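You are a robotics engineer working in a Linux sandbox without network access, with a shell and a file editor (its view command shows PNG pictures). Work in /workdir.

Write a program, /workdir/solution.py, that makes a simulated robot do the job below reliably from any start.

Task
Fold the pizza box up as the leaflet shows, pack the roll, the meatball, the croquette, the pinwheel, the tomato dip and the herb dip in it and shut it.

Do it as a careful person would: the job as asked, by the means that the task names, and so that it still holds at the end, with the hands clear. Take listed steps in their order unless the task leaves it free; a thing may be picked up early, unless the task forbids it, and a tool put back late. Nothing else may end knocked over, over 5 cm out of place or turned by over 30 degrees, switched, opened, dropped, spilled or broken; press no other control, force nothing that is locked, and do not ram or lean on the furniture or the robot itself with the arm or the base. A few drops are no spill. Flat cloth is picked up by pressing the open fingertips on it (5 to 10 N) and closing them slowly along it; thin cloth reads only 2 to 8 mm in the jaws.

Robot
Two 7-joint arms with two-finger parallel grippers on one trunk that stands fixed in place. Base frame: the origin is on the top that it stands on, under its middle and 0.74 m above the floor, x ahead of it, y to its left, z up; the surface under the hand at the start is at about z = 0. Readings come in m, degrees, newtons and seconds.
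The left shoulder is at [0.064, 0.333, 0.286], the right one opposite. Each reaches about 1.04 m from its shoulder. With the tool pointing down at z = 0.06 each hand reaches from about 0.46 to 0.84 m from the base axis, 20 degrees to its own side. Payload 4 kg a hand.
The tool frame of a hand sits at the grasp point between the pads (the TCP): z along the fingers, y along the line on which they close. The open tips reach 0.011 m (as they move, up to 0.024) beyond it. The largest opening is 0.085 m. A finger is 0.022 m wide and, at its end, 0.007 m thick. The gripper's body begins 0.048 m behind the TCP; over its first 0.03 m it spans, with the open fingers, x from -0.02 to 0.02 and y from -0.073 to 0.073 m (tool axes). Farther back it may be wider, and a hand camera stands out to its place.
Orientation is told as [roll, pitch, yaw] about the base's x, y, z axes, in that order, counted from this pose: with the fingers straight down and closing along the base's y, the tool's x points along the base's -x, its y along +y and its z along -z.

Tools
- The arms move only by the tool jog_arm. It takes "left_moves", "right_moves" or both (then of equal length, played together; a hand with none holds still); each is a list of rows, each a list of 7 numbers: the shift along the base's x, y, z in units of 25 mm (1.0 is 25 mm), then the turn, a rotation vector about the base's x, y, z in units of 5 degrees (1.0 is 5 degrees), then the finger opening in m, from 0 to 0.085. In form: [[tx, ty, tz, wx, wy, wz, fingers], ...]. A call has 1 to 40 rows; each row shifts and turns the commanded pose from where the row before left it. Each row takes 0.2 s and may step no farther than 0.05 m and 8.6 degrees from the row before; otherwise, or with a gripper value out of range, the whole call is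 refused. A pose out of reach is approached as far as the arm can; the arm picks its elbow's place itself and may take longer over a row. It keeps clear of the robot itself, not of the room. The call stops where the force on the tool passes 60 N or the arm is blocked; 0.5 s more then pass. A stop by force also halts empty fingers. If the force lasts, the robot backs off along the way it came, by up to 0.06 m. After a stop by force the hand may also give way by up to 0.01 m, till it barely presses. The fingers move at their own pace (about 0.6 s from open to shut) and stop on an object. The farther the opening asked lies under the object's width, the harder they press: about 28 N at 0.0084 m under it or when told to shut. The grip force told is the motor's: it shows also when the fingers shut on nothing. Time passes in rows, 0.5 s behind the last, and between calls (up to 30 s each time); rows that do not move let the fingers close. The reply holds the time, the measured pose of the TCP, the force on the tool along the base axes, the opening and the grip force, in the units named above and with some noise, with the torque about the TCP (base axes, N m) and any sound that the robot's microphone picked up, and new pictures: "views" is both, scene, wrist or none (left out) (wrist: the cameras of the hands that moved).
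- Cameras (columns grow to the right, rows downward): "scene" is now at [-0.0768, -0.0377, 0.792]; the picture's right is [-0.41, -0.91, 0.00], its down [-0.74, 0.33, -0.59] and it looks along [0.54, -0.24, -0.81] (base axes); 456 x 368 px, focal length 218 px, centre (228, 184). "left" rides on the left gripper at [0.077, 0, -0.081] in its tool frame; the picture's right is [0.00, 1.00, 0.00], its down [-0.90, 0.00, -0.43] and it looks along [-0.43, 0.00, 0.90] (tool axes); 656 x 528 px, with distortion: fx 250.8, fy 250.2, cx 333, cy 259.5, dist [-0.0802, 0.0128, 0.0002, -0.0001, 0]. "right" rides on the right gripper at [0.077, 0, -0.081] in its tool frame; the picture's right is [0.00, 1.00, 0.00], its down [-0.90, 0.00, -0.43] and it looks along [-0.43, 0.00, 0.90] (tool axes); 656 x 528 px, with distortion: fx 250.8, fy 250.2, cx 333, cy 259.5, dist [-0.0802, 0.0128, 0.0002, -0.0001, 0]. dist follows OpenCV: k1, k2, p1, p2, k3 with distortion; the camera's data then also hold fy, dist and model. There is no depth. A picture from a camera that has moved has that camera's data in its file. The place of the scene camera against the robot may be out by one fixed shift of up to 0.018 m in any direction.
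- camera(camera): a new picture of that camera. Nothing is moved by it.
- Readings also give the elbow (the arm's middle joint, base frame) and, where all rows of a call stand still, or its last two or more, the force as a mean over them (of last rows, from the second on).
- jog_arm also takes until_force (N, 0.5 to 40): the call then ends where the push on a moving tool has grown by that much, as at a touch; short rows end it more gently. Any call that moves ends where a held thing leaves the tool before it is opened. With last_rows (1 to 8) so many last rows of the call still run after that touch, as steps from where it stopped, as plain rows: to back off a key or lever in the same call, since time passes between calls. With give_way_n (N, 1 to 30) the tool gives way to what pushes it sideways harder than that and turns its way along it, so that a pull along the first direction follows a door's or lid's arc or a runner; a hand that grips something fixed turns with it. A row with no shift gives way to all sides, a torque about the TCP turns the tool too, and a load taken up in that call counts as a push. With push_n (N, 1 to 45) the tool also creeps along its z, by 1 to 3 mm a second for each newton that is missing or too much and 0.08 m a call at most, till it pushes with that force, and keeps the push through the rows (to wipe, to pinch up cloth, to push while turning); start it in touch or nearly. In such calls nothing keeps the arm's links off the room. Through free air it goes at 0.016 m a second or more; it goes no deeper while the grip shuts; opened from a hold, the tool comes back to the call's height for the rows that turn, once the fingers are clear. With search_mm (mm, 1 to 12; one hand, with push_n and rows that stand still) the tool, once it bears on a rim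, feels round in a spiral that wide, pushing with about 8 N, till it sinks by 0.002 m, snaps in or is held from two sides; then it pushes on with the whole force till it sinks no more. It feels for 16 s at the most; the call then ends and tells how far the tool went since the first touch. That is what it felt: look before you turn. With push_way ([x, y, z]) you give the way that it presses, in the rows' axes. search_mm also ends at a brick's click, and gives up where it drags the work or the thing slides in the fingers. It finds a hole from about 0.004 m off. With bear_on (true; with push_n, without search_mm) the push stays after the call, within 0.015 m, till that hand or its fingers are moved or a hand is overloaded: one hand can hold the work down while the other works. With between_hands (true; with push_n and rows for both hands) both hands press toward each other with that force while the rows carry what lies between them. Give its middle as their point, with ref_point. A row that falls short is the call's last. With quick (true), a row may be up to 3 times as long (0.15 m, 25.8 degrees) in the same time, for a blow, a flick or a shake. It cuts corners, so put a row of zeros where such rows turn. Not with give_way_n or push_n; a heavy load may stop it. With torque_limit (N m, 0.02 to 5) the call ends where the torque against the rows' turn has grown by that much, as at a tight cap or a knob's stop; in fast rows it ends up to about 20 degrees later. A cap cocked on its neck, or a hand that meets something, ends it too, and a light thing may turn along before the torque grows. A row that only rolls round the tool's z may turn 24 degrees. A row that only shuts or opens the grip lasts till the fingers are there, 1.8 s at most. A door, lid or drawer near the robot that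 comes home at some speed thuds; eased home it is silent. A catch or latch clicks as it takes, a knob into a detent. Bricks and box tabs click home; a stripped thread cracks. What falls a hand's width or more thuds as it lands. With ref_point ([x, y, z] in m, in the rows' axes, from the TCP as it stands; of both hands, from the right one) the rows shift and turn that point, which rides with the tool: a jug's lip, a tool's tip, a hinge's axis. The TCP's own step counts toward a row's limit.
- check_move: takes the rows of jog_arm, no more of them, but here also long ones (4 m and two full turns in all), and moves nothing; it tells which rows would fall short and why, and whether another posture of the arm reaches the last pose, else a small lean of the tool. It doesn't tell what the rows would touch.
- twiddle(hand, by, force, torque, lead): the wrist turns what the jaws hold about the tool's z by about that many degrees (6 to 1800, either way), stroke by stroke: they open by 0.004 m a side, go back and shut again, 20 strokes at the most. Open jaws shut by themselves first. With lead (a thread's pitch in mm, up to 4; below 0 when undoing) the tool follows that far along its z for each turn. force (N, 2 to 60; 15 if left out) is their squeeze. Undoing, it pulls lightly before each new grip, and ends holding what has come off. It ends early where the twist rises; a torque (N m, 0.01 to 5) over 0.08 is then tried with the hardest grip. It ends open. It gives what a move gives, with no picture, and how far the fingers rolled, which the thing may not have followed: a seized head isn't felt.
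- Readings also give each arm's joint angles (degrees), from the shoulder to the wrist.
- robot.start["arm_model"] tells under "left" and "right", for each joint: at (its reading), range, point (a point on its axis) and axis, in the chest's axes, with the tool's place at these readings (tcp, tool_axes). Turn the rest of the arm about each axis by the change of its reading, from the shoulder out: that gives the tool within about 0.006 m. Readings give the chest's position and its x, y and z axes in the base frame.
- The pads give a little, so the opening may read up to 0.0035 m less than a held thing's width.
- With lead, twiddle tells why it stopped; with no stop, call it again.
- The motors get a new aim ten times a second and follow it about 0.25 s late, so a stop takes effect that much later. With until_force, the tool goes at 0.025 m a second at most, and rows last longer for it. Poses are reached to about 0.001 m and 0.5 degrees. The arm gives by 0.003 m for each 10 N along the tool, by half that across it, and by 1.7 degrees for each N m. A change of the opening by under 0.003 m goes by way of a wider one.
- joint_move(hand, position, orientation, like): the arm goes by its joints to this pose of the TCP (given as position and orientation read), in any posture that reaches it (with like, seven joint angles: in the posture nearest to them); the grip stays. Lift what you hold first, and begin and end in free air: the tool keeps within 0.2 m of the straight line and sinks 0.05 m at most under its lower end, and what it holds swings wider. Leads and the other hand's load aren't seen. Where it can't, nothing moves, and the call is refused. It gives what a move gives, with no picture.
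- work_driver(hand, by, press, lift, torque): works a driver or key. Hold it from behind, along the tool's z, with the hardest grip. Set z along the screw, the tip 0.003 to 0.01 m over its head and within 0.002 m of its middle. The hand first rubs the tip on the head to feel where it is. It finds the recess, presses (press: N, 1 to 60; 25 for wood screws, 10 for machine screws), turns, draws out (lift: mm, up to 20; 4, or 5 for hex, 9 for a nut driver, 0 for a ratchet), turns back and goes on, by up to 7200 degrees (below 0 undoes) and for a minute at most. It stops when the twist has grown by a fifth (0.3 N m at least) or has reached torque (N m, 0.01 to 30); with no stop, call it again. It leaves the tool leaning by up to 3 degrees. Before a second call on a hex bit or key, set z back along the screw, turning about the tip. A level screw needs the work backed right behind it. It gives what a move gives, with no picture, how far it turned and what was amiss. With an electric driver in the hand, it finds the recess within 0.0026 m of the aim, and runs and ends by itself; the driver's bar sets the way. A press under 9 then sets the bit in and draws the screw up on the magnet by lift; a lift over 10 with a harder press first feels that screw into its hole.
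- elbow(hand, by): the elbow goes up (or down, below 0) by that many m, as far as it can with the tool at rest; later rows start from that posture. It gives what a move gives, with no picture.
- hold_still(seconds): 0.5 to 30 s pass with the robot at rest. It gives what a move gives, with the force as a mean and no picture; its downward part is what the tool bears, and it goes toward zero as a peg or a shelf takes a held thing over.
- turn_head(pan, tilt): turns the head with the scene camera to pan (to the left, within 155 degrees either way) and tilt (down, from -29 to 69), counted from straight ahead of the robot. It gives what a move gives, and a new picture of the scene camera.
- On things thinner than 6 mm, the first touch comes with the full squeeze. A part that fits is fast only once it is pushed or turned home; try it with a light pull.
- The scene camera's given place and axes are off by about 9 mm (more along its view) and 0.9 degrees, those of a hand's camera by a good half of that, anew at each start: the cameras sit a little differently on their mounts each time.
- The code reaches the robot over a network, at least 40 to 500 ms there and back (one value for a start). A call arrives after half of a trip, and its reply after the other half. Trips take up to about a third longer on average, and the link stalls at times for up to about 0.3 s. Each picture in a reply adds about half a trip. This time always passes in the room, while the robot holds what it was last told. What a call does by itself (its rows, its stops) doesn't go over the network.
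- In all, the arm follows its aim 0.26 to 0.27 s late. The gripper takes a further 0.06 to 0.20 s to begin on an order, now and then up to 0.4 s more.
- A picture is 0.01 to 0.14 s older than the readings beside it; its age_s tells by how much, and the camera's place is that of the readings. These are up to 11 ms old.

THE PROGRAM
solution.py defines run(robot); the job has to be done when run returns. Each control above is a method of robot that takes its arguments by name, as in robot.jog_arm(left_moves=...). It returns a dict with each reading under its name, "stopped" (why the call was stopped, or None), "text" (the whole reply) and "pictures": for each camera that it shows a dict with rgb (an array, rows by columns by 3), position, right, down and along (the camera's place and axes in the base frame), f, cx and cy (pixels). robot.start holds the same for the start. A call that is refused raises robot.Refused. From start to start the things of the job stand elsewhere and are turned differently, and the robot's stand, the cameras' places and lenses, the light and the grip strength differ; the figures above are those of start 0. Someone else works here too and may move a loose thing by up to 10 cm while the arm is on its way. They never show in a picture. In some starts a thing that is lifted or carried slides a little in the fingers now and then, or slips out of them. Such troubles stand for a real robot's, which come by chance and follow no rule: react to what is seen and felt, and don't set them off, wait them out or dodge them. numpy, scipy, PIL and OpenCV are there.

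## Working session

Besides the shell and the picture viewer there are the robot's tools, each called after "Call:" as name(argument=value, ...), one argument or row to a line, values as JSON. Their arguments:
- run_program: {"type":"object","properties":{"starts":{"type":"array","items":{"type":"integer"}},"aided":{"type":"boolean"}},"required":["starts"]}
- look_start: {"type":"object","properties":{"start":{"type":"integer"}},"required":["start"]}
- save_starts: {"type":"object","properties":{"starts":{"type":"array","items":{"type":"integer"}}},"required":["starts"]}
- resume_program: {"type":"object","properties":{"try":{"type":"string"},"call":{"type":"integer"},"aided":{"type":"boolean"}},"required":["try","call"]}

Start 0 reads:
clock: 0.0
left_position: [0.3725, -0.053, 0.3235]
left_orientation: [-0.1, 0.0, 0.0]
left_contact_force: [0.0, 0.3, -0.2]
left_torque: [0.0, 0.0, 0.01]
left_width: 0.0851
left_grip_force: 0.1
left_joint angles: [53.9, 25.4, 5.5, 70.6, -2.4, 84.0, 131.3]
left_elbow: [0.169, 0.1891, 0.6671]
right_position: [0.206, -0.7815, 0.2388]
right_orientation: [0.0, 0.0, 0.0]
right_contact_force: [0.3, 0.9, 0.2]
right_torque: [0.0, 0.0, -0.03]
right_width: 0.0849
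right_grip_force: 0.1
right_joint angles: [-60.8, 25.9, 17.3, 86.6, -8.0, 68.7, -100.6]
right_elbow: [0.1457, -0.4929, 0.6628]
chest position: [0.0, -0.0001, 0.2858]
chest axes: [[1.0, -0.0002, 0.0], [0.0002, 1.0, 0.0], [0.0, 0.0, 1.0]]
head pan, tilt: [-24.3, 53.9]
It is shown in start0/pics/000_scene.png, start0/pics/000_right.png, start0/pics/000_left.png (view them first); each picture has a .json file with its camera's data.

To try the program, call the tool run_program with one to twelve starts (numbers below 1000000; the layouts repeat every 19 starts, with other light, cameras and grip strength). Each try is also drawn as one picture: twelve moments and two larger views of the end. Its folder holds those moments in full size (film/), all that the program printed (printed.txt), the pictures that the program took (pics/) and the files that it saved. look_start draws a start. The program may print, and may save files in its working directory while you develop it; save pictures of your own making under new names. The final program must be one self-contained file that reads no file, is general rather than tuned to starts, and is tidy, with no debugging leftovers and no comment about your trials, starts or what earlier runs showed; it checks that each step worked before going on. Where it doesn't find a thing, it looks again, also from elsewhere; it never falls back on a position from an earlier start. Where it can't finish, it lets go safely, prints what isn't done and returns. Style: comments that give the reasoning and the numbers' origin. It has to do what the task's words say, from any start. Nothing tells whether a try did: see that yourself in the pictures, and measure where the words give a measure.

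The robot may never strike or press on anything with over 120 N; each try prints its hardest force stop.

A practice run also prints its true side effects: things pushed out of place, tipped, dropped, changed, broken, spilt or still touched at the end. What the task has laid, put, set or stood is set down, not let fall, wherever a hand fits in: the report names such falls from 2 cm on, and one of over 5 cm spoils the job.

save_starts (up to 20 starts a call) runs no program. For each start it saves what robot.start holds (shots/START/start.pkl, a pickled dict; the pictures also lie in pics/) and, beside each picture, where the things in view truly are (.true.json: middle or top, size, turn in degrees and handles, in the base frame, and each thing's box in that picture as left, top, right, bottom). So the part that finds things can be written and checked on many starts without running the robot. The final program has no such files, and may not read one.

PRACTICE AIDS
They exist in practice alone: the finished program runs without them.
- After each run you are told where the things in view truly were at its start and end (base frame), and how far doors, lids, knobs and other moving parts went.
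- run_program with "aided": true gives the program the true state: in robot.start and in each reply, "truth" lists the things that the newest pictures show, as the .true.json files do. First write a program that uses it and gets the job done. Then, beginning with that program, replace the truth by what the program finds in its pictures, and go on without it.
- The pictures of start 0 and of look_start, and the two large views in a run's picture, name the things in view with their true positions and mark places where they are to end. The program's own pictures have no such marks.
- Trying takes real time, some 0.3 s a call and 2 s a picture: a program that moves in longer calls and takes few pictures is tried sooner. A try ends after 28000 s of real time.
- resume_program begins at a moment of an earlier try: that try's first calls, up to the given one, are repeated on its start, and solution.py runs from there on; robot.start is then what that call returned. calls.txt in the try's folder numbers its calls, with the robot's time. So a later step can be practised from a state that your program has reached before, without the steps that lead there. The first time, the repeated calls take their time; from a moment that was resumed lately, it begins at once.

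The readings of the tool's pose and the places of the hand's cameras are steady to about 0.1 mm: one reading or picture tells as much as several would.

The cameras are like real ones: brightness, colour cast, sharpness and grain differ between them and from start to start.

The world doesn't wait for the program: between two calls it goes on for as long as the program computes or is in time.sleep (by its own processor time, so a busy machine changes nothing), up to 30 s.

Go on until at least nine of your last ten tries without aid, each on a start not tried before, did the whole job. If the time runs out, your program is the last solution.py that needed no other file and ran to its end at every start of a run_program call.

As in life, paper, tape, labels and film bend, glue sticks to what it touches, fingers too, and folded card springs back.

```bash
cd /workdir; ls -laR . | head -50; cat start0/pics/*.json; nproc; free -g; python3 -c "import cv2, scipy, numpy; print(cv2.__version__, scipy.__version__, numpy.__version__)"; python3 --version; pip list 2>/dev/null
```

```text
.:
total 16
drwxr-xr-x  4 agent agent 4096 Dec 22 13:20 .
drwxr-xr-x 22 root  root  4096 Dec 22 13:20 ..
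drwxr-xr-x  2 agent agent 4096 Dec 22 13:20 pics
drwxr-xr-x  3 agent agent 4096 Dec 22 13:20 start0

./pics:
total 8
drwxr-xr-x 2 agent agent 4096 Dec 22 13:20 .
drwxr-xr-x 4 agent agent 4096 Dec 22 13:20 ..

./start0:
total 12
drwxr-xr-x 3 agent agent 4096 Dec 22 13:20 .
drwxr-xr-x 4 agent agent 4096 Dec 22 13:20 ..
drwxr-xr-x 2 agent agent 4096 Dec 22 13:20 pics

./start0/pics:
total 1048
drwxr-xr-x 2 agent agent   4096 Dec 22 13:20 .
drwxr-xr-x 3 agent agent   4096 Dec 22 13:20 ..
-rw-r--r-- 1 agent agent    277 Jan  1  1970 000_left.json
-rw-r--r-- 1 agent agent 384586 Jan  1  1970 000_left.png
-rw-r--r-- 1 agent agent    276 Jan  1  1970 000_right.json
-rw-r--r-- 1 agent agent 399782 Jan  1  1970 000_right.png
-rw-r--r-- 1 agent agent    198 Jan  1  1970 000_scene.json
-rw-r--r-- 1 agent agent 262802 Jan  1  1970 000_scene.png
{"position": [0.2956, -0.0523, 0.4045], "right": [-0.0016, 1.0, -0.0016], "down": [0.9027, 0.0021, 0.4303], "along": [0.4303, -0.0008, -0.9027], "f": 250.8, "cx": 333.0, "cy": 259.5, "fy": 250.2, "dist": [-0.0802, 0.0128, 0.0002, -0.0001, 0], "model": "radial", "age_s": 0.041}{"position": [0.1295, -0.7812, 0.3185], "right": [-0.0018, 1.0, -0.0006], "down": [0.9031, 0.0019, 0.4296], "along": [0.4296, 0.0003, -0.9031], "f": 250.8, "cx": 333.0, "cy": 259.5, "fy": 250.2, "dist": [-0.0802, 0.0128, 0.0002, -0.0001, 0], "model": "radial", "age_s": 0.049}{"position": [-0.0768, -0.0377, 0.792], "right": [-0.4122, -0.9111, 0.0], "down": [-0.7362, 0.333, -0.5892], "along": [0.5368, -0.2429, -0.808], "f": 218.5, "cx": 228.0, "cy": 184.0, "age_s": 0.028}2
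               total        used        free      shared  buff/cache   available
Mem:               3           0           3           0           0           3
Swap:              0           0           0
4.12.0 1.16.1 2.3.5
Python 3.13.15
```

View /workdir/start0/pics/000_scene.png

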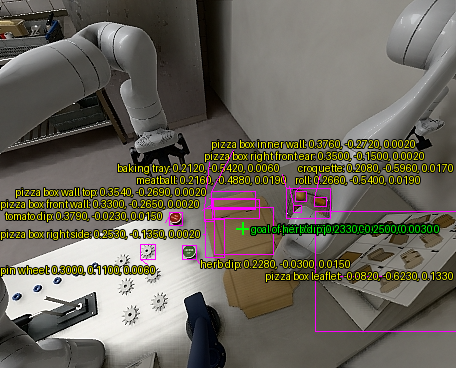

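View /workdir/start0/pics/000_right.png

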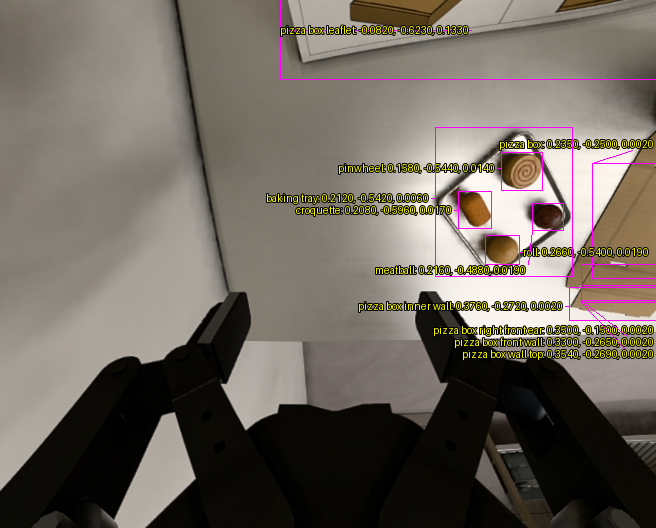

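View /workdir/start0/pics/000_left.png

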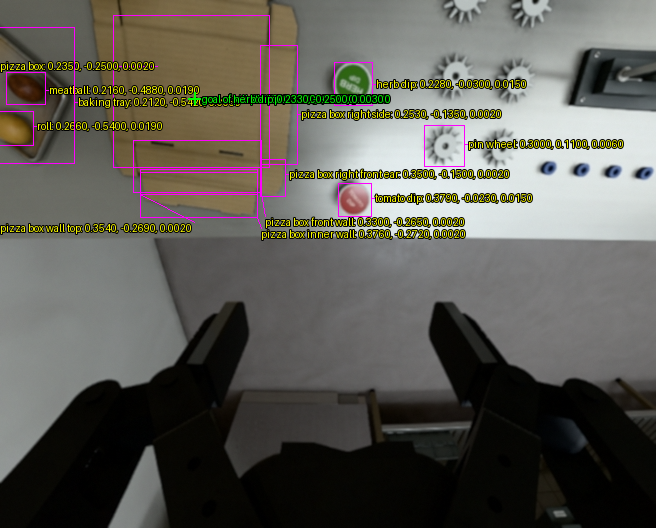

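Call:
save_starts(
  starts=[0,1,2,3,4,5,6,7,8,9,10,11,12,13,14,15,16,17,18],
)

```text
shots/0: start.pkl, pics/000_scene.true.json, pics/000_right.true.json, pics/000_left.true.json
shots/1: start.pkl, pics/000_scene.true.json, pics/000_right.true.json, pics/000_left.true.json
shots/2: start.pkl, pics/000_scene.true.json, pics/000_right.true.json, pics/000_left.true.json
shots/3: start.pkl, pics/000_scene.true.json, pics/000_right.true.json, pics/000_left.true.json
shots/4: start.pkl, pics/000_scene.true.json, pics/000_right.true.json, pics/000_left.true.json
shots/5: start.pkl, pics/000_scene.true.json, pics/000_right.true.json, pics/000_left.true.json
shots/6: start.pkl, pics/000_scene.true.json, pics/000_right.true.json, pics/000_left.true.json
shots/7: start.pkl, pics/000_scene.true.json, pics/000_right.true.json, pics/000_left.true.json
shots/8: start.pkl, pics/000_scene.true.json, pics/000_right.true.json, pics/000_left.true.json
shots/9: start.pkl, pics/000_scene.true.json, pics/000_right.true.json, pics/000_left.true.json
shots/10: start.pkl, pics/000_scene.true.json, pics/000_right.true.json, pics/000_left.true.json
shots/11: start.pkl, pics/000_scene.true.json, pics/000_right.true.json, pics/000_left.true.json
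shots/12: start.pkl, pics/000_scene.true.json, pics/000_right.true.json, pics/000_left.true.json
shots/13: start.pkl, pics/000_scene.true.json, pics/000_right.true.json, pics/000_left.true.json
shots/14: start.pkl, pics/000_scene.true.json, pics/000_right.true.json, pics/000_left.true.json
shots/15: start.pkl, pics/000_scene.true.json, pics/000_right.true.json, pics/000_left.true.json
shots/16: start.pkl, pics/000_scene.true.json, pics/000_right.true.json, pics/000_left.true.json
shots/17: start.pkl, pics/000_scene.true.json, pics/000_right.true.json, pics/000_left.true.json
shots/18: start.pkl, pics/000_scene.true.json, pics/000_right.true.json, pics/000_left.true.json
```

Call:
look_start(
  start=1,
)

```text
clock: 0.0
left_position: [0.5385, -0.0741, 0.2904]
left_orientation: [0.0, 0.0, 0.0]
left_contact_force: [-0.2, -0.3, 0.1]
left_torque: [0.0, 0.01, 0.0]
left_width: 0.0854
left_grip_force: 0.0
left_joint angles: [35.6, 49.1, -15.8, 35.3, 11.9, 96.6, 135.3]
left_elbow: [0.3186, 0.151, 0.564]
right_position: [0.4307, -0.6435, 0.338]
right_orientation: [-0.1, -0.1, -0.1]
right_contact_force: [-0.4, 0.6, -0.4]
right_torque: [-0.01, -0.01, 0.02]
right_width: 0.0851
right_grip_force: 0.0
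right_joint angles: [-24.5, 24.7, 26.2, 70.9, -10.6, 86.6, -130.9]
right_elbow: [0.2205, -0.4108, 0.6672]
chest position: [-0.0002, -0.0001, 0.2858]
chest axes: [[1.0, -0.0002, 0.0], [0.0002, 1.0, 0.0], [0.0, 0.0, 1.0]]
head pan, tilt: [-35.7, 53.9]
pictures: runs/002_start1/pics/000_scene.png, runs/002_start1/pics/000_right.png, runs/002_start1/pics/000_left.png
```

```bash
cd /workdir; ls shots/0 shots/0/pics; cat shots/0/pics/000_scene.true.json; echo; python3 -c "
import pickle
s=pickle.load(open('shots/0/start.pkl','rb'))
for k,v in s.items():
    if k=='pictures':
        for c,p in v.items(): print(c,{a:(b if a!='rgb' else b.shape) for a,b in p.items()})
    else: print(k,repr(v))
"
```

```text
shots/0:
pics
start.pkl

shots/0/pics:
000_left.json
000_left.png
000_left.true.json
000_right.json
000_right.png
000_right.true.json
000_scene.json
000_scene.png
000_scene.true.json
{"time_s": 0.0, "things": [{"name": "pizza box", "centre": [0.235, -0.25, 0.002], "size": [0.193, 0.153, 0.003], "yaw": 81.0, "tilt": 0, "foot_top_z": [0.0, 0.003], "box": [214, 207, 273, 254]}, {"name": "roll", "centre": [0.266, -0.54, 0.019], "size": [0.042, 0.042, 0.03], "yaw": 39.0, "tilt": 0, "foot_top_z": [0.004, 0.035], "box": [295, 191, 306, 201]}, {"name": "pizza box inside", "top": [0.233, -0.25, 0.003], "size": [0.166, 0.116], "yaw": 81.0}, {"name": "meatball", "centre": [0.216, -0.488, 0.019], "size": [0.035, 0.035, 0.03], "yaw": 39.0, "tilt": 0, "foot_top_z": [0.004, 0.034], "box": [293, 205, 301, 212]}, {"name": "croquette", "centre": [0.208, -0.596, 0.017], "size": [0.046, 0.027, 0.025], "yaw": 39.0, "tilt": 0, "foot_top_z": [0.004, 0.029], "box": [314, 197, 326, 206]}, {"name": "pinwheel", "centre": [0.158, -0.544, 0.014], "size": [0.043, 0.043, 0.02], "yaw": 39.0, "tilt": 0,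 "foot_top_z": [0.004, 0.025]}, {"name": "tomato dip", "centre": [0.379, -0.023, 0.015], "size": [0.049, 0.049, 0.03], "yaw": 41.0, "tilt": 0, "foot_top_z": [0.0, 0.03], "box": [169, 212, 182, 225]}, {"name": "herb dip", "centre": [0.228, -0.03, 0.015], "size": [0.049, 0.049, 0.03], "yaw": -113.0, "tilt": 0, "foot_top_z": [0.0, 0.03], "box": [182, 245, 196, 259]}, {"name": "baking tray", "centre": [0.212, -0.542, 0.006], "size": [0.14, 0.16, 0.011], "yaw": 134.0, "tilt": 0, "foot_top_z": [0.0, 0.011], "box": [286, 188, 330, 218]}, {"name": "pizza box right front ear", "centre": [0.35, -0.15, 0.002], "handles": [[0.368, -0.157, 0.002]], "moves": "turns", "axis": [-0.15, -0.99, 0.0], "pivot": [0.325, -0.146, 0.002], "now": 0.0, "shut_open": [90.0, 0.0], "box": [204, 208, 214, 221]}, {"name": "pizza box right side", "centre": [0.253, -0.135, 0.002], "moves": "turns", "axis": [0.99, -0.15, 0.0], "pivot": [0.25, -0.155, 0.002], "now": 0.0, "shut_open": [90.0, 0.0], "box": [205, 219, 224, 257]}, {"name": "pizza box leaflet", "centre": [-0.082, -0.623, 0.133], "size": [0.42, 0.193, 0.265], "yaw": 100.0, "tilt": 0, "foot_top_z": [0.0, 0.265], "box": [315, 211, 456, 331]}, {"name": "pin wheel", "centre": [0.3, 0.11, 0.006], "size": [0.056, 0.056, 0.012], "yaw": -79.0, "tilt": 0, "foot_top_z": [0.0, 0.012], "box": [140, 244, 155, 259]}, {"name": "pizza box front wall", "centre": [0.33, -0.265, 0.002], "moves": "turns", "axis": [-0.15, -0.99, 0.0], "pivot": [0.31, -0.262, 0.002], "now": -0.0, "shut_open": [90.0, 0.0], "box": [212, 199, 259, 218]}, {"name": "pizza box wall top", "centre": [0.354, -0.269, 0.002], "moves": "turns", "axis": [-0.15, -0.99, 0.0], "pivot": [0.35, -0.268, 0.002], "now": -0.0, "shut_open": [90.0, 0.0], "box": [213, 198, 255, 209]}, {"name": "pizza box inner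 wall", "centre": [0.376, -0.272, 0.002], "handles": [[0.388, -0.274, 0.002]], "moves": "turns", "axis": [-0.15, -0.99, 0.0], "pivot": [0.357, -0.269, 0.002], "now": 0.0, "shut_open": [90.0, 0.0], "box": [211, 191, 255, 208]}]}
stopped None
text 'clock: 0.0\nleft_position: [0.3725, -0.053, 0.3235]\nleft_orientation: [-0.1, 0.0, 0.0]\nleft_contact_force: [0.0, 0.3, -0.2]\nleft_torque: [0.0, 0.0, 0.01]\nleft_width: 0.0851\nleft_grip_force: 0.1\nleft_joint angles: [53.9, 25.4, 5.5, 70.6, -2.4, 84.0, 131.3]\nleft_elbow: [0.169, 0.1891, 0.6671]\nright_position: [0.206, -0.7815, 0.2388]\nright_orientation: [0.0, 0.0, 0.0]\nright_contact_force: [0.3, 0.9, 0.2]\nright_torque: [0.0, 0.0, -0.03]\nright_width: 0.0849\nright_grip_force: 0.1\nright_joint angles: [-60.8, 25.9, 17.3, 86.6, -8.0, 68.7, -100.6]\nright_elbow: [0.1457, -0.4929, 0.6628]\nchest position: [0.0, -0.0001, 0.2858]\nchest axes: [[1.0, -0.0002, 0.0], [0.0002, 1.0, 0.0], [0.0, 0.0, 1.0]]\nhead pan, tilt: [-24.3, 53.9]'
clock 0.0
left_position [0.3725, -0.053, 0.3235]
left_orientation [-0.1, 0.0, 0.0]
left_contact_force [0.0, 0.3, -0.2]
left_torque [0.0, 0.0, 0.01]
left_width 0.0851
left_grip_force 0.1
left_joint angles [53.9, 25.4, 5.5, 70.6, -2.4, 84.0, 131.3]
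left_elbow [0.169, 0.1891, 0.6671]
right_position [0.206, -0.7815, 0.2388]
right_orientation [0.0, 0.0, 0.0]
right_contact_force [0.3, 0.9, 0.2]
right_torque [0.0, 0.0, -0.03]
right_width 0.0849
right_grip_force 0.1
right_joint angles [-60.8, 25.9, 17.3, 86.6, -8.0, 68.7, -100.6]
right_elbow [0.1457, -0.4929, 0.6628]
chest position [0.0, -0.0001, 0.2858]
chest axes [[1.0, -0.0002, 0.0], [0.0002, 1.0, 0.0], [0.0, 0.0, 1.0]]
head pan, tilt [-24.3, 53.9]
scene {'position': array([-0.0768, -0.0377,  0.792 ]), 'right': array([-0.4122, -0.9111,  0.    ]), 'down': array([-0.7362,  0.333 , -0.5892]), 'along': array([ 0.5368, -0.2429, -0.808 ]), 'f': 218.5, 'cx': 228.0, 'cy': 184.0, 'age_s': 0.028, 'rgb': (368, 456, 3)}
right {'position': array([ 0.1295, -0.7812,  0.3185]), 'right': array([-1.8e-03,  1.0e+00, -6.0e-04]), 'down': array([0.9031, 0.0019, 0.4296]), 'along': array([ 4.296e-01,  3.000e-04, -9.031e-01]), 'f': 250.8, 'cx': 333.0, 'cy': 259.5, 'fy': 250.2, 'dist': array([-0.0802,  0.0128,  0.0002, -0.0001,  0.    ]), 'model': 'radial', 'age_s': 0.049, 'rgb': (528, 656, 3)}
left {'position': array([ 0.2956, -0.0523,  0.4045]), 'right': array([-0.0016,  1.    , -0.0016]), 'down': array([0.9027, 0.0021, 0.4303]), 'along': array([ 4.303e-01, -8.000e-04, -9.027e-01]), 'f': 250.8, 'cx': 333.0, 'cy': 259.5, 'fy': 250.2, 'dist': array([-0.0802,  0.0128,  0.0002, -0.0001,  0.    ]), 'model': 'radial', 'age_s': 0.041, 'rgb': (528, 656, 3)}
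arm_model {'left': {'at': [53.94, 25.42, 5.53, 70.57, -2.38, 84.04, 131.3], 'range': [[-175.0, 175.0], [-126.0, 126.0], [-175.0, 175.0], [2.0, 145.0], [-175.0, 175.0], [-117.0, 117.0], [-175.0, 175.0]], 'point': [[0.06, 0.33, -0.1283], [0.0643, 0.3332, 0.0], [0.1227, 0.2639, 0.19], [0.171, 0.1867, 0.3798], [0.303, 0.0268, 0.3582], [0.3724, -0.0525, 0.3473], [0.3724, -0.0528, 0.1798]], 'axis': [[0.0, 0.0, -1.0], [0.8084, 0.5886, 0.0], [0.2527, -0.347, 0.9032], [0.7535, 0.6562, 0.0413], [0.6565, -0.7473, -0.1026], [0.7513, 0.66, 0.0], [0.0008, -0.0009, -1.0]], 'slides': [False, False, False, False, False, False, False], 'tcp': [0.3726, -0.0529, 0.0378], 'tool_axes': [[-1.0, 0.0001, -0.0008], [0.0001, 1.0, -0.0009], [0.0008, -0.0009, -1.0]]}, 'right': {'at': [-60.8, 25.93, 17.28, 86.58, -8.01, 68.69, -100.64], 'range': [[-175.0, 175.0], [-126.0, 126.0], [-175.0, 175.0], [2.0, 145.0], [-175.0, 175.0], [-117.0, 117.0], [-175.0, 175.0]], 'point': [[0.06, -0.33, -0.1283], [0.0553, -0.3326, 0.0], [0.0946, -0.416, 0.1892], [0.1457, -0.4949, 0.3776], [0.1877, -0.6843, 0.3011], [0.2061, -0.7812, 0.2626], [0.2062, -0.7812, 0.0951]], 'axis': [[0.0, 0.0, 1.0], [0.8729, 0.4878, 0.0], [-0.2133, 0.3818, -0.8993], [0.9638, 0.2326, -0.1299], [-0.1721, 0.9157, 0.3632], [0.9828, 0.1847, 0.0], [0.0, 0.0002, 1.0]], 'slides': [False, False, False, False, False, False, False], 'tcp': [0.2062, -0.7812, -0.0469], 'tool_axes': [[-1.0, -0.0001, 0.0], [-0.0001, 1.0, -0.0002], [0.0, -0.0002, -1.0]]}}
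```

View /workdir/runs/002_start1/pics/000_scene.png

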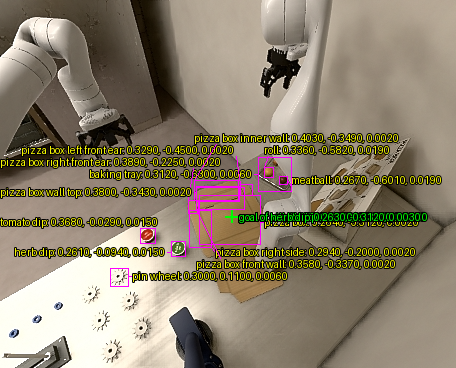

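```bash
cd /workdir; cat > tab.py <<'E'
import json,pickle,glob
import numpy as np, cv2
names=set()
for s in range(19):
    T={}
    for c in ['scene','left','right']:
        for t in json.load(open(f'shots/{s}/pics/000_{c}.true.json'))['things']: T[t['name']]=t
    names|=set(T)
    st=pickle.load(open(f'shots/{s}/start.pkl','rb'))
    print(s,'chest',st['chest position'],'L',st['left_position'],'R',st['right_position'],st['head pan, tilt'])
    for n in ['pizza box','baking tray','roll','meatball','croquette','pinwheel','tomato dip','herb dip','pizza box leaflet','pin wheel']:
        if n in T: print('   ',n,T[n]['centre'],T[n]['size'],T[n]['yaw'])
print(names)
ims=[pickle.load(open(f'shots/{s}/start.pkl','rb'))['pictures']['scene']['rgb'] for s in range(19)]
ims.append(ims[0]*0)
print([i.shape for i in ims])
m=np.vstack([np.hstack(ims[i*4:i*4+4]) for i in range(5)])
cv2.imwrite('pics/scenes.png',m[:,:,::-1])
E
python3 tab.py
```

```text
0 chest [0.0, -0.0001, 0.2858] L [0.3725, -0.053, 0.3235] R [0.206, -0.7815, 0.2388] [-24.3, 53.9]
    pizza box [0.235, -0.25, 0.002] [0.193, 0.153, 0.003] 81.0
    baking tray [0.212, -0.542, 0.006] [0.14, 0.16, 0.011] 134.0
    roll [0.266, -0.54, 0.019] [0.042, 0.042, 0.03] 39.0
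    meatball [0.216, -0.488, 0.019] [0.035, 0.035, 0.03] 39.0
    croquette [0.208, -0.596, 0.017] [0.046, 0.027, 0.025] 39.0
    pinwheel [0.158, -0.544, 0.014] [0.043, 0.043, 0.02] 39.0
    tomato dip [0.379, -0.023, 0.015] [0.049, 0.049, 0.03] 41.0
    herb dip [0.228, -0.03, 0.015] [0.049, 0.049, 0.03] -113.0
    pizza box leaflet [-0.082, -0.623, 0.133] [0.42, 0.193, 0.265] 100.0
    pin wheel [0.3, 0.11, 0.006] [0.056, 0.056, 0.012] -79.0
1 chest [-0.0002, -0.0001, 0.2858] L [0.5385, -0.0741, 0.2904] R [0.4307, -0.6435, 0.338] [-35.7, 53.9]
    pizza box [0.264, -0.312, 0.002] [0.193, 0.153, 0.003] 75.0
    baking tray [0.312, -0.63, 0.006] [0.14, 0.16, 0.011] -164.0
    roll [0.336, -0.582, 0.019] [0.042, 0.042, 0.03] 101.0
    meatball [0.267, -0.601, 0.019] [0.035, 0.035, 0.03] 101.0
    croquette [0.358, -0.658, 0.017] [0.046, 0.027, 0.025] 101.0
    pinwheel [0.289, -0.678, 0.014] [0.043, 0.043, 0.02] 101.0
    tomato dip [0.368, -0.029, 0.015] [0.049, 0.049, 0.03] 97.0
    herb dip [0.261, -0.094, 0.015] [0.049, 0.049, 0.03] -43.0
    pin wheel [0.3, 0.11, 0.006] [0.056, 0.056, 0.012] -79.0
2 chest [0.0, 0.0002, 0.2857] L [0.3762, -0.0082, 0.252] R [0.1687, -0.6627, 0.3356] [-50.5, 54.8]
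    pizza box [0.213, -0.285, 0.002] [0.193, 0.153, 0.003] 90.0
    baking tray [0.229, -0.556, 0.006] [0.14, 0.16, 0.011] 153.0
    roll [0.28, -0.537, 0.019] [0.042, 0.042, 0.03] 58.0
    meatball [0.216, -0.504, 0.019] [0.035, 0.035, 0.03] 58.0
    croquette [0.243, -0.608, 0.017] [0.046, 0.027, 0.025] 58.0
    pinwheel [0.179, -0.575, 0.014] [0.043, 0.043, 0.02] 58.0
    tomato dip [0.261, 0.013, 0.015] [0.049, 0.049, 0.03] 116.0
    herb dip [0.225, -0.075, 0.015] [0.049, 0.049, 0.03] -49.0
    pizza box leaflet [-0.082, -0.653, 0.133] [0.42, 0.193, 0.265] 90.0
    pin wheel [0.21, 0.2, 0.006] [0.056, 0.056, 0.012] -68.0
3 chest [0.0001, -0.0002, 0.2859] L [0.5434, -0.0063, 0.3377] R [0.1668, -0.6622, 0.3193] [-52.9, 63.4]
    pizza box [0.247, -0.353, 0.002] [0.193, 0.153, 0.003] 76.0
    baking tray [0.232, -0.584, 0.006] [0.14, 0.16, 0.011] 161.0
    roll [0.279, -0.558, 0.019] [0.042, 0.042, 0.03] 66.0
    meatball [0.211, -0.535, 0.019] [0.035, 0.035, 0.03] 66.0
    croquette [0.253, -0.634, 0.017] [0.046, 0.027, 0.025] 66.0
    pinwheel [0.185, -0.61, 0.014] [0.043, 0.043, 0.02] 66.0
    tomato dip [0.343, -0.105, 0.015] [0.049, 0.049, 0.03] 113.0
    herb dip [0.139, -0.047, 0.015] [0.049, 0.049, 0.03] -104.0
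    pizza box leaflet [-0.035, -0.736, 0.133] [0.42, 0.193, 0.265] 74.0
    pin wheel [0.3, 0.15, 0.006] [0.056, 0.056, 0.012] -90.0
4 chest [0.0002, -0.0001, 0.2857] L [0.0643, 0.8017, 0.2917] R [0.376, 0.0065, 0.2915] [43.0, 66.6]
    pizza box [0.223, 0.418, 0.002] [0.193, 0.153, 0.003] 75.0
    baking tray [0.173, 0.652, 0.006] [0.14, 0.16, 0.011] -104.0
    roll [0.143, 0.697, 0.019] [0.042, 0.042, 0.03] 161.0
    meatball [0.126, 0.627, 0.019] [0.035, 0.035, 0.03] 161.0
    croquette [0.221, 0.677, 0.017] [0.046, 0.027, 0.025] 161.0
    pinwheel [0.203, 0.607, 0.014] [0.043, 0.043, 0.02] 161.0
    tomato dip [0.025, 0.167, 0.015] [0.049, 0.049, 0.03] 137.0
    herb dip [0.288, 0.133, 0.015] [0.049, 0.049, 0.03] 169.0
    pin wheel [0.19, -0.1, 0.006] [0.056, 0.056, 0.012] 112.0
5 chest [-0.0001, -0.0001, 0.2859] L [0.3756, -0.0201, 0.252] R [0.1673, -0.6624, 0.3368] [-25.4, 64.7]
    pizza box [0.297, -0.373, 0.002] [0.193, 0.153, 0.003] 78.0
    baking tray [0.317, -0.624, 0.006] [0.14, 0.16, 0.011] 57.0
    roll [0.331, -0.676, 0.019] [0.042, 0.042, 0.03] -38.0
    meatball [0.37, -0.615, 0.019] [0.035, 0.035, 0.03] -38.0
    croquette [0.264, -0.632, 0.017] [0.046, 0.027, 0.025] -38.0
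    pinwheel [0.303, -0.572, 0.014] [0.043, 0.043, 0.02] -38.0
    tomato dip [0.349, -0.169, 0.015] [0.049, 0.049, 0.03] 135.0
    herb dip [0.191, -0.171, 0.015] [0.049, 0.049, 0.03] -123.0
    pizza box leaflet [-0.003, -0.683, 0.133] [0.42, 0.193, 0.265] 80.0
    pin wheel [0.3, 0.2, 0.006] [0.056, 0.056, 0.012] -90.0
6 chest [0.0, 0.0002, 0.2858] L [0.5398, -0.0612, 0.2918] R [0.0647, -0.8015, 0.2604] [-51.4, 62.9]
    pizza box [0.22, -0.276, 0.002] [0.193, 0.153, 0.003] 76.0
    baking tray [0.163, -0.587, 0.006] [0.14, 0.16, 0.011] -141.0
    roll [0.165, -0.533, 0.019] [0.042, 0.042, 0.03] 124.0
    meatball [0.11, -0.578, 0.019] [0.035, 0.035, 0.03] 124.0
    croquette [0.216, -0.595, 0.017] [0.046, 0.027, 0.025] 124.0
    pinwheel [0.16, -0.64, 0.014] [0.043, 0.043, 0.02] 124.0
    tomato dip [0.365, -0.117, 0.015] [0.049, 0.049, 0.03] 67.0
    herb dip [0.15, -0.023, 0.015] [0.049, 0.049, 0.03] -91.0
    pizza box leaflet [-0.08, -0.638, 0.133] [0.42, 0.193, 0.265] 96.0
    pin wheel [0.3, 0.11, 0.006] [0.056, 0.056, 0.012] -79.0
7 chest [0.0, 0.0, 0.2857] L [0.4065, 0.4778, 0.272] R [0.3705, 0.0653, 0.2888] [57.7, 65.4]
    pizza box [0.232, 0.353, 0.002] [0.193, 0.153, 0.003] -94.0
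    roll [0.184, 0.697, 0.019] [0.042, 0.042, 0.03] 27.0
    meatball [0.146, 0.758, 0.019] [0.035, 0.035, 0.03] 27.0
    croquette [0.116, 0.655, 0.017] [0.046, 0.027, 0.025] 27.0
    pinwheel [0.078, 0.716, 0.014] [0.043, 0.043, 0.02] 27.0
    tomato dip [0.112, 0.14, 0.015] [0.049, 0.049, 0.03] -15.0
    herb dip [0.254, 0.128, 0.015] [0.049, 0.049, 0.03] 18.0
    pin wheel [0.28, -0.01, 0.006] [0.056, 0.056, 0.012] 145.0
8 chest [0.0, 0.0, 0.2859] L [0.42, 0.1868, 0.3187] R [0.5072, -0.1952, 0.2459] [6.3, 68.8]
    pizza box [0.193, 0.066, 0.002] [0.193, 0.153, 0.003] 74.0
    baking tray [0.193, -0.212, 0.006] [0.14, 0.16, 0.011] 91.0
    roll [0.234, -0.247, 0.019] [0.042, 0.042, 0.03] -4.0
    meatball [0.232, -0.175, 0.019] [0.035, 0.035, 0.03] -4.0
    croquette [0.154, -0.248, 0.017] [0.046, 0.027, 0.025] -4.0
    pinwheel [0.152, -0.176, 0.014] [0.043, 0.043, 0.02] -4.0
    tomato dip [0.186, 0.311, 0.015] [0.049, 0.049, 0.03] 104.0
    herb dip [0.231, 0.407, 0.015] [0.049, 0.049, 0.03] 86.0
9 chest [0.0001, 0.0, 0.2858] L [0.375, -0.0296, 0.2799] R [0.0643, -0.8008, 0.2578] [-38.5, 59.7]
    pizza box [0.255, -0.318, 0.002] [0.193, 0.153, 0.003] 62.0
    baking tray [0.193, -0.587, 0.006] [0.14, 0.16, 0.011] 149.0
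    roll [0.244, -0.571, 0.019] [0.042, 0.042, 0.03] 54.0
    meatball [0.182, -0.534, 0.019] [0.035, 0.035, 0.03] 54.0
    croquette [0.204, -0.64, 0.017] [0.046, 0.027, 0.025] 54.0
    pinwheel [0.142, -0.603, 0.014] [0.043, 0.043, 0.02] 54.0
    tomato dip [0.289, -0.106, 0.015] [0.049, 0.049, 0.03] -108.0
    herb dip [0.277, -0.027, 0.015] [0.049, 0.049, 0.03] -110.0
    pizza box leaflet [-0.071, -0.641, 0.133] [0.42, 0.193, 0.265] 98.0
    pin wheel [0.3, 0.2, 0.006] [0.056, 0.056, 0.012] -90.0
10 chest [0.0001, -0.0, 0.2859] L [0.373, -0.0487, 0.2561] R [0.1686, -0.6627, 0.3363] [-48.8, 68.3]
    pizza box [0.22, -0.289, 0.002] [0.193, 0.153, 0.003] 84.0
    baking tray [0.221, -0.541, 0.006] [0.14, 0.16, 0.011] 5.0
    roll [0.189, -0.584, 0.019] [0.042, 0.042, 0.03] -90.0
    meatball [0.26, -0.577, 0.019] [0.035, 0.035, 0.03] -90.0
    croquette [0.181, -0.504, 0.017] [0.046, 0.027, 0.025] -90.0
    pinwheel [0.253, -0.498, 0.014] [0.043, 0.043, 0.02] -90.0
    tomato dip [0.302, -0.101, 0.015] [0.049, 0.049, 0.03] -126.0
    herb dip [0.119, -0.096, 0.015] [0.049, 0.049, 0.03] 20.0
    pizza box leaflet [-0.044, -0.639, 0.133] [0.42, 0.193, 0.265] 102.0
    pin wheel [0.25, 0.11, 0.006] [0.056, 0.056, 0.012] -79.0
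11 chest [0.0001, 0.0001, 0.2859] L [0.443, 0.1236, 0.2792] R [0.4589, -0.2913, 0.3232] [-24.1, 63.7]
    pizza box [0.195, -0.081, 0.002] [0.193, 0.153, 0.003] -107.0
    baking tray [0.178, 0.142, 0.006] [0.14, 0.16, 0.011] 72.0
    roll [0.205, 0.095, 0.019] [0.042, 0.042, 0.03] -23.0
    meatball [0.227, 0.164, 0.019] [0.035, 0.035, 0.03] -23.0
    croquette [0.129, 0.119, 0.017] [0.046, 0.027, 0.025] -23.0
    pinwheel [0.151, 0.188, 0.014] [0.043, 0.043, 0.02] -23.0
    tomato dip [0.204, -0.409, 0.015] [0.049, 0.049, 0.03] 6.0
    herb dip [0.278, -0.312, 0.015] [0.049, 0.049, 0.03] -162.0
    pizza box leaflet [0.494, 0.236, 0.133] [0.42, 0.193, 0.265] -99.0
12 chest [-0.0002, 0.0001, 0.2857] L [0.0645, 0.8026, 0.3008] R [0.3704, 0.0682, 0.3218] [44.8, 68.0]
    pizza box [0.216, 0.422, 0.002] [0.193, 0.153, 0.003] -86.0
    baking tray [0.148, 0.684, 0.006] [0.14, 0.16, 0.011] 36.0
    roll [0.142, 0.63, 0.019] [0.042, 0.042, 0.03] -59.0
    meatball [0.201, 0.673, 0.019] [0.035, 0.035, 0.03] -59.0
    croquette [0.095, 0.695, 0.017] [0.046, 0.027, 0.025] -59.0
    pinwheel [0.153, 0.737, 0.014] [0.043, 0.043, 0.02] -59.0
    tomato dip [0.065, 0.16, 0.015] [0.049, 0.049, 0.03] 136.0
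    herb dip [0.161, 0.191, 0.015] [0.049, 0.049, 0.03] 155.0
    pin wheel [0.19, -0.1, 0.006] [0.056, 0.056, 0.012] 112.0
13 chest [-0.0001, -0.0001, 0.2857] L [0.3752, -0.0269, 0.2732] R [0.0648, -0.8011, 0.2376] [-44.3, 67.1]
    pizza box [0.336, -0.41, 0.002] [0.193, 0.153, 0.003] 98.0
    baking tray [0.2, -0.688, 0.006] [0.14, 0.16, 0.011] -17.0
    roll [0.154, -0.715, 0.019] [0.042, 0.042, 0.03] -112.0
    meatball [0.223, -0.736, 0.019] [0.035, 0.035, 0.03] -112.0
    croquette [0.177, -0.639, 0.017] [0.046, 0.027, 0.025] -112.0
    pinwheel [0.246, -0.66, 0.014] [0.043, 0.043, 0.02] -112.0
    tomato dip [0.304, -0.141, 0.015] [0.049, 0.049, 0.03] -159.0
    herb dip [0.024, -0.138, 0.015] [0.049, 0.049, 0.03] 136.0
    pizza box leaflet [-0.094, -0.658, 0.133] [0.42, 0.193, 0.265] 84.0
    pin wheel [0.21, 0.15, 0.006] [0.056, 0.056, 0.012] -68.0
14 chest [-0.0, -0.0, 0.286] L [0.4092, 0.5045, 0.2824] R [0.3759, 0.0118, 0.2513] [40.9, 68.8]
    pizza box [0.275, 0.352, 0.002] [0.193, 0.153, 0.003] -95.0
    roll [0.127, 0.751, 0.019] [0.042, 0.042, 0.03] 108.0
    meatball [0.06, 0.723, 0.019] [0.035, 0.035, 0.03] 108.0
    croquette [0.157, 0.677, 0.017] [0.046, 0.027, 0.025] 108.0
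    pinwheel [0.091, 0.649, 0.014] [0.043, 0.043, 0.02] 108.0
    tomato dip [0.079, 0.134, 0.015] [0.049, 0.049, 0.03] -36.0
    herb dip [0.253, 0.109, 0.015] [0.049, 0.049, 0.03] -15.0
    pizza box leaflet [0.415, 0.743, 0.133] [0.42, 0.193, 0.265] -71.0
    pin wheel [0.19, -0.01, 0.006] [0.056, 0.056, 0.012] 123.0
15 chest [-0.0001, -0.0001, 0.2858] L [0.3691, -0.0725, 0.3414] R [0.4103, -0.6309, 0.2965] [-45.6, 62.4]
    pizza box [0.23, -0.211, 0.002] [0.193, 0.153, 0.003] 74.0
    baking tray [0.269, -0.536, 0.006] [0.14, 0.16, 0.011] -88.0
    roll [0.228, -0.501, 0.019] [0.042, 0.042, 0.03] 177.0
    meatball [0.23, -0.573, 0.019] [0.035, 0.035, 0.03] 177.0
    croquette [0.308, -0.498, 0.017] [0.046, 0.027, 0.025] 177.0
    pinwheel [0.31, -0.57, 0.014] [0.043, 0.043, 0.02] 177.0
    tomato dip [0.17, 0.015, 0.015] [0.049, 0.049, 0.03] -39.0
    herb dip [0.327, -0.024, 0.015] [0.049, 0.049, 0.03] -41.0
    pin wheel [0.3, 0.11, 0.006] [0.056, 0.056, 0.012] -79.0
16 chest [0.0002, -0.0001, 0.2859] L [0.0617, 0.6763, 0.3286] R [0.3701, 0.0685, 0.3138] [59.9, 57.4]
    pizza box [0.23, 0.364, 0.002] [0.193, 0.153, 0.003] -92.0
    baking tray [0.129, 0.67, 0.006] [0.14, 0.16, 0.011] -133.0
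    roll [0.124, 0.724, 0.019] [0.042, 0.042, 0.03] 132.0
    meatball [0.075, 0.671, 0.019] [0.035, 0.035, 0.03] 132.0
    croquette [0.183, 0.669, 0.017] [0.046, 0.027, 0.025] 132.0
    pinwheel [0.134, 0.616, 0.014] [0.043, 0.043, 0.02] 132.0
    tomato dip [0.089, 0.146, 0.015] [0.049, 0.049, 0.03] -128.0
    herb dip [0.365, 0.163, 0.015] [0.049, 0.049, 0.03] -24.0
    pin wheel [0.19, -0.01, 0.006] [0.056, 0.056, 0.012] 123.0
17 chest [-0.0002, -0.0, 0.2857] L [0.5436, -0.0003, 0.3182] R [0.2091, -0.7816, 0.2683] [-23.8, 61.3]
    pizza box [0.24, -0.305, 0.002] [0.193, 0.153, 0.003] 121.0
    baking tray [0.319, -0.633, 0.006] [0.14, 0.16, 0.011] 75.0
    roll [0.348, -0.679, 0.019] [0.042, 0.042, 0.03] -20.0
    meatball [0.367, -0.609, 0.019] [0.035, 0.035, 0.03] -20.0
    croquette [0.271, -0.658, 0.017] [0.046, 0.027, 0.025] -20.0
    pinwheel [0.29, -0.588, 0.014] [0.043, 0.043, 0.02] -20.0
    tomato dip [0.362, -0.007, 0.015] [0.049, 0.049, 0.03] 10.0
    herb dip [0.12, -0.059, 0.015] [0.049, 0.049, 0.03] 151.0
    pizza box leaflet [-0.071, -0.66, 0.133] [0.42, 0.193, 0.265] 105.0
    pin wheel [0.3, 0.2, 0.006] [0.056, 0.056, 0.012] -90.0
18 chest [-0.0, -0.0, 0.2857] L [0.4497, 0.0966, 0.2636] R [0.4526, -0.301, 0.2724] [-18.3, 56.3]
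    pizza box [0.215, -0.147, 0.002] [0.193, 0.153, 0.003] -71.0
    roll [0.181, 0.205, 0.019] [0.042, 0.042, 0.03] -102.0
    meatball [0.252, 0.197, 0.019] [0.035, 0.035, 0.03] -102.0
    croquette [0.19, 0.285, 0.017] [0.046, 0.027, 0.025] -102.0
    pinwheel [0.261, 0.276, 0.014] [0.043, 0.043, 0.02] -102.0
    tomato dip [0.295, -0.363, 0.015] [0.049, 0.049, 0.03] 159.0
    herb dip [0.192, -0.42, 0.015] [0.049, 0.049, 0.03] 108.0
    pizza box leaflet [0.467, 0.262, 0.133] [0.42, 0.193, 0.265] -80.0
{'dough docker leaflet', 'pizza box right back ear', 'pizza box left back ear', 'pizza box right front ear', 'pizza box leaflet', 'roll', 'pin wheel', 'pizza box left front ear', 'pinwheel', 'pizza box inside', 'pizza box front wall', 'herb dip', 'pizza box wall top', 'croquette', 'pizza box right side', 'pizza box right lid wing', 'pizza box lid flap', 'meatball', 'tomato dip', 'pizza box left lid wing', 'pizza box', 'baking tray', 'pizza box inner wall', 'pizza box back wall', 'pizza box lid', 'pizza box left side'}
[(368, 456, 3), (368, 456, 3), (368, 456, 3), (368, 456, 3), (368, 456, 3), (368, 456, 3), (368, 456, 3), (368, 456, 3), (368, 456, 3), (368, 456, 3), (368, 456, 3), (368, 456, 3), (368, 456, 3), (368, 456, 3), (368, 456, 3), (368, 456, 3), (368, 456, 3), (368, 456, 3), (368, 456, 3), (368, 456, 3)]
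```

View /workdir/pics/scenes.png

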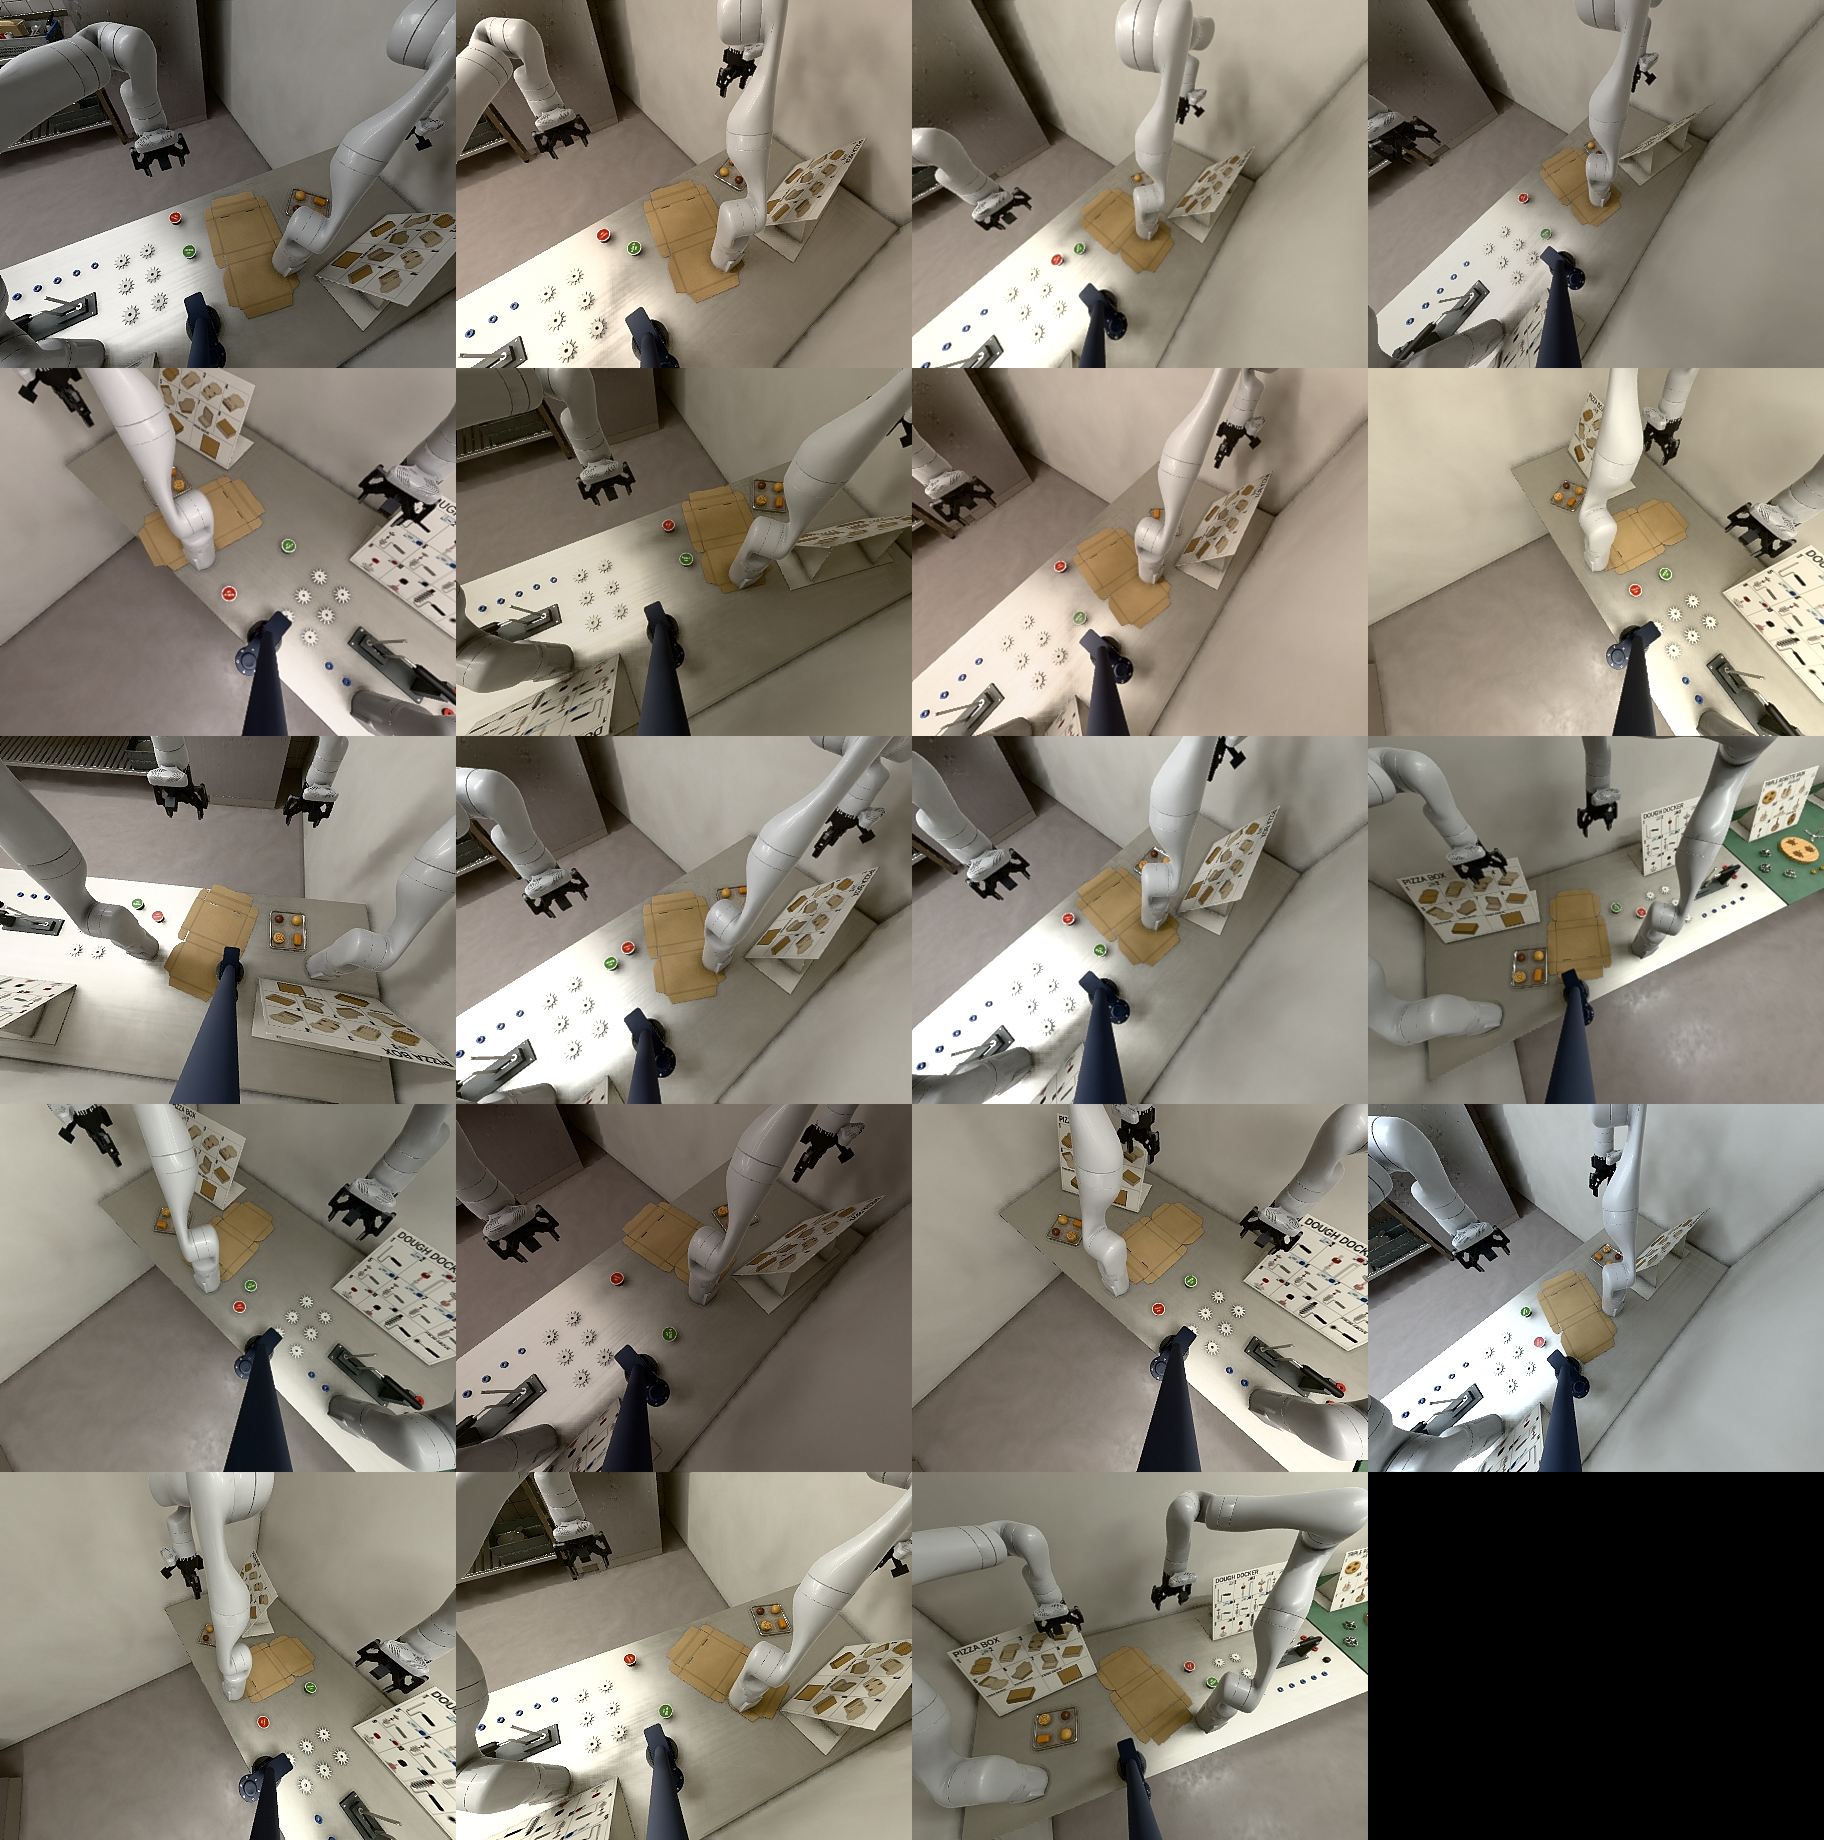

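```bash
cd /workdir; cat > solution.py <<'E'
import numpy as np, cv2, json
from scipy.spatial.transform import Rotation as Rot
R0=np.diag([-1.,1,-1])
def rot(o): return Rot.from_euler('xyz',o,degrees=True).as_matrix()@R0
def run(robot):
    r=robot.start
    def go(hand,p,o,w=0.085):
        nonlocal r
        p0=np.array(r[hand+'_position']);R=rot(r[hand+'_orientation'])
        dv=Rot.from_matrix(rot(o)@R.T).as_rotvec(degrees=True);dp=np.array(p)-p0
        n=int(max(np.linalg.norm(dp)/0.04,np.linalg.norm(dv)/8))+1
        r=robot.jog_arm(**{hand+'_moves':[list(dp/n/0.025)+list(dv/n/5)+[w]]*n},views='wrist')
        print(r['text']); print(r.keys())
        print(json.dumps(r.get('truth')))
    go('left',[0.42,0.5,0.42],[0,0,0])
    go('right',[0.3,-0.1,0.25],[0,10,0])
    go('right',[0.3,-0.1,0.2],[0,25,0])
    go('right',[0.2,-0.08,0.12],[0,25,0])
    go('right',[0.42,-0.14,0.12],[0,25,0])
    go('right',[0.3,-0.1,0.3],[0,0,0])
    go('right',[0.40,0.25,0.30],[0,-25,-9])
    go('right',[0.43,0.33,0.29],[0,-15,-9])
    go('right',[0.40,0.15,0.29],[0,-15,-9])
    go('right',[0.41,0.33,0.22],[0,-10,-9])
    go('right',[0.38,0.15,0.22],[0,-10,-9])
E
```

```text
(no output)
```

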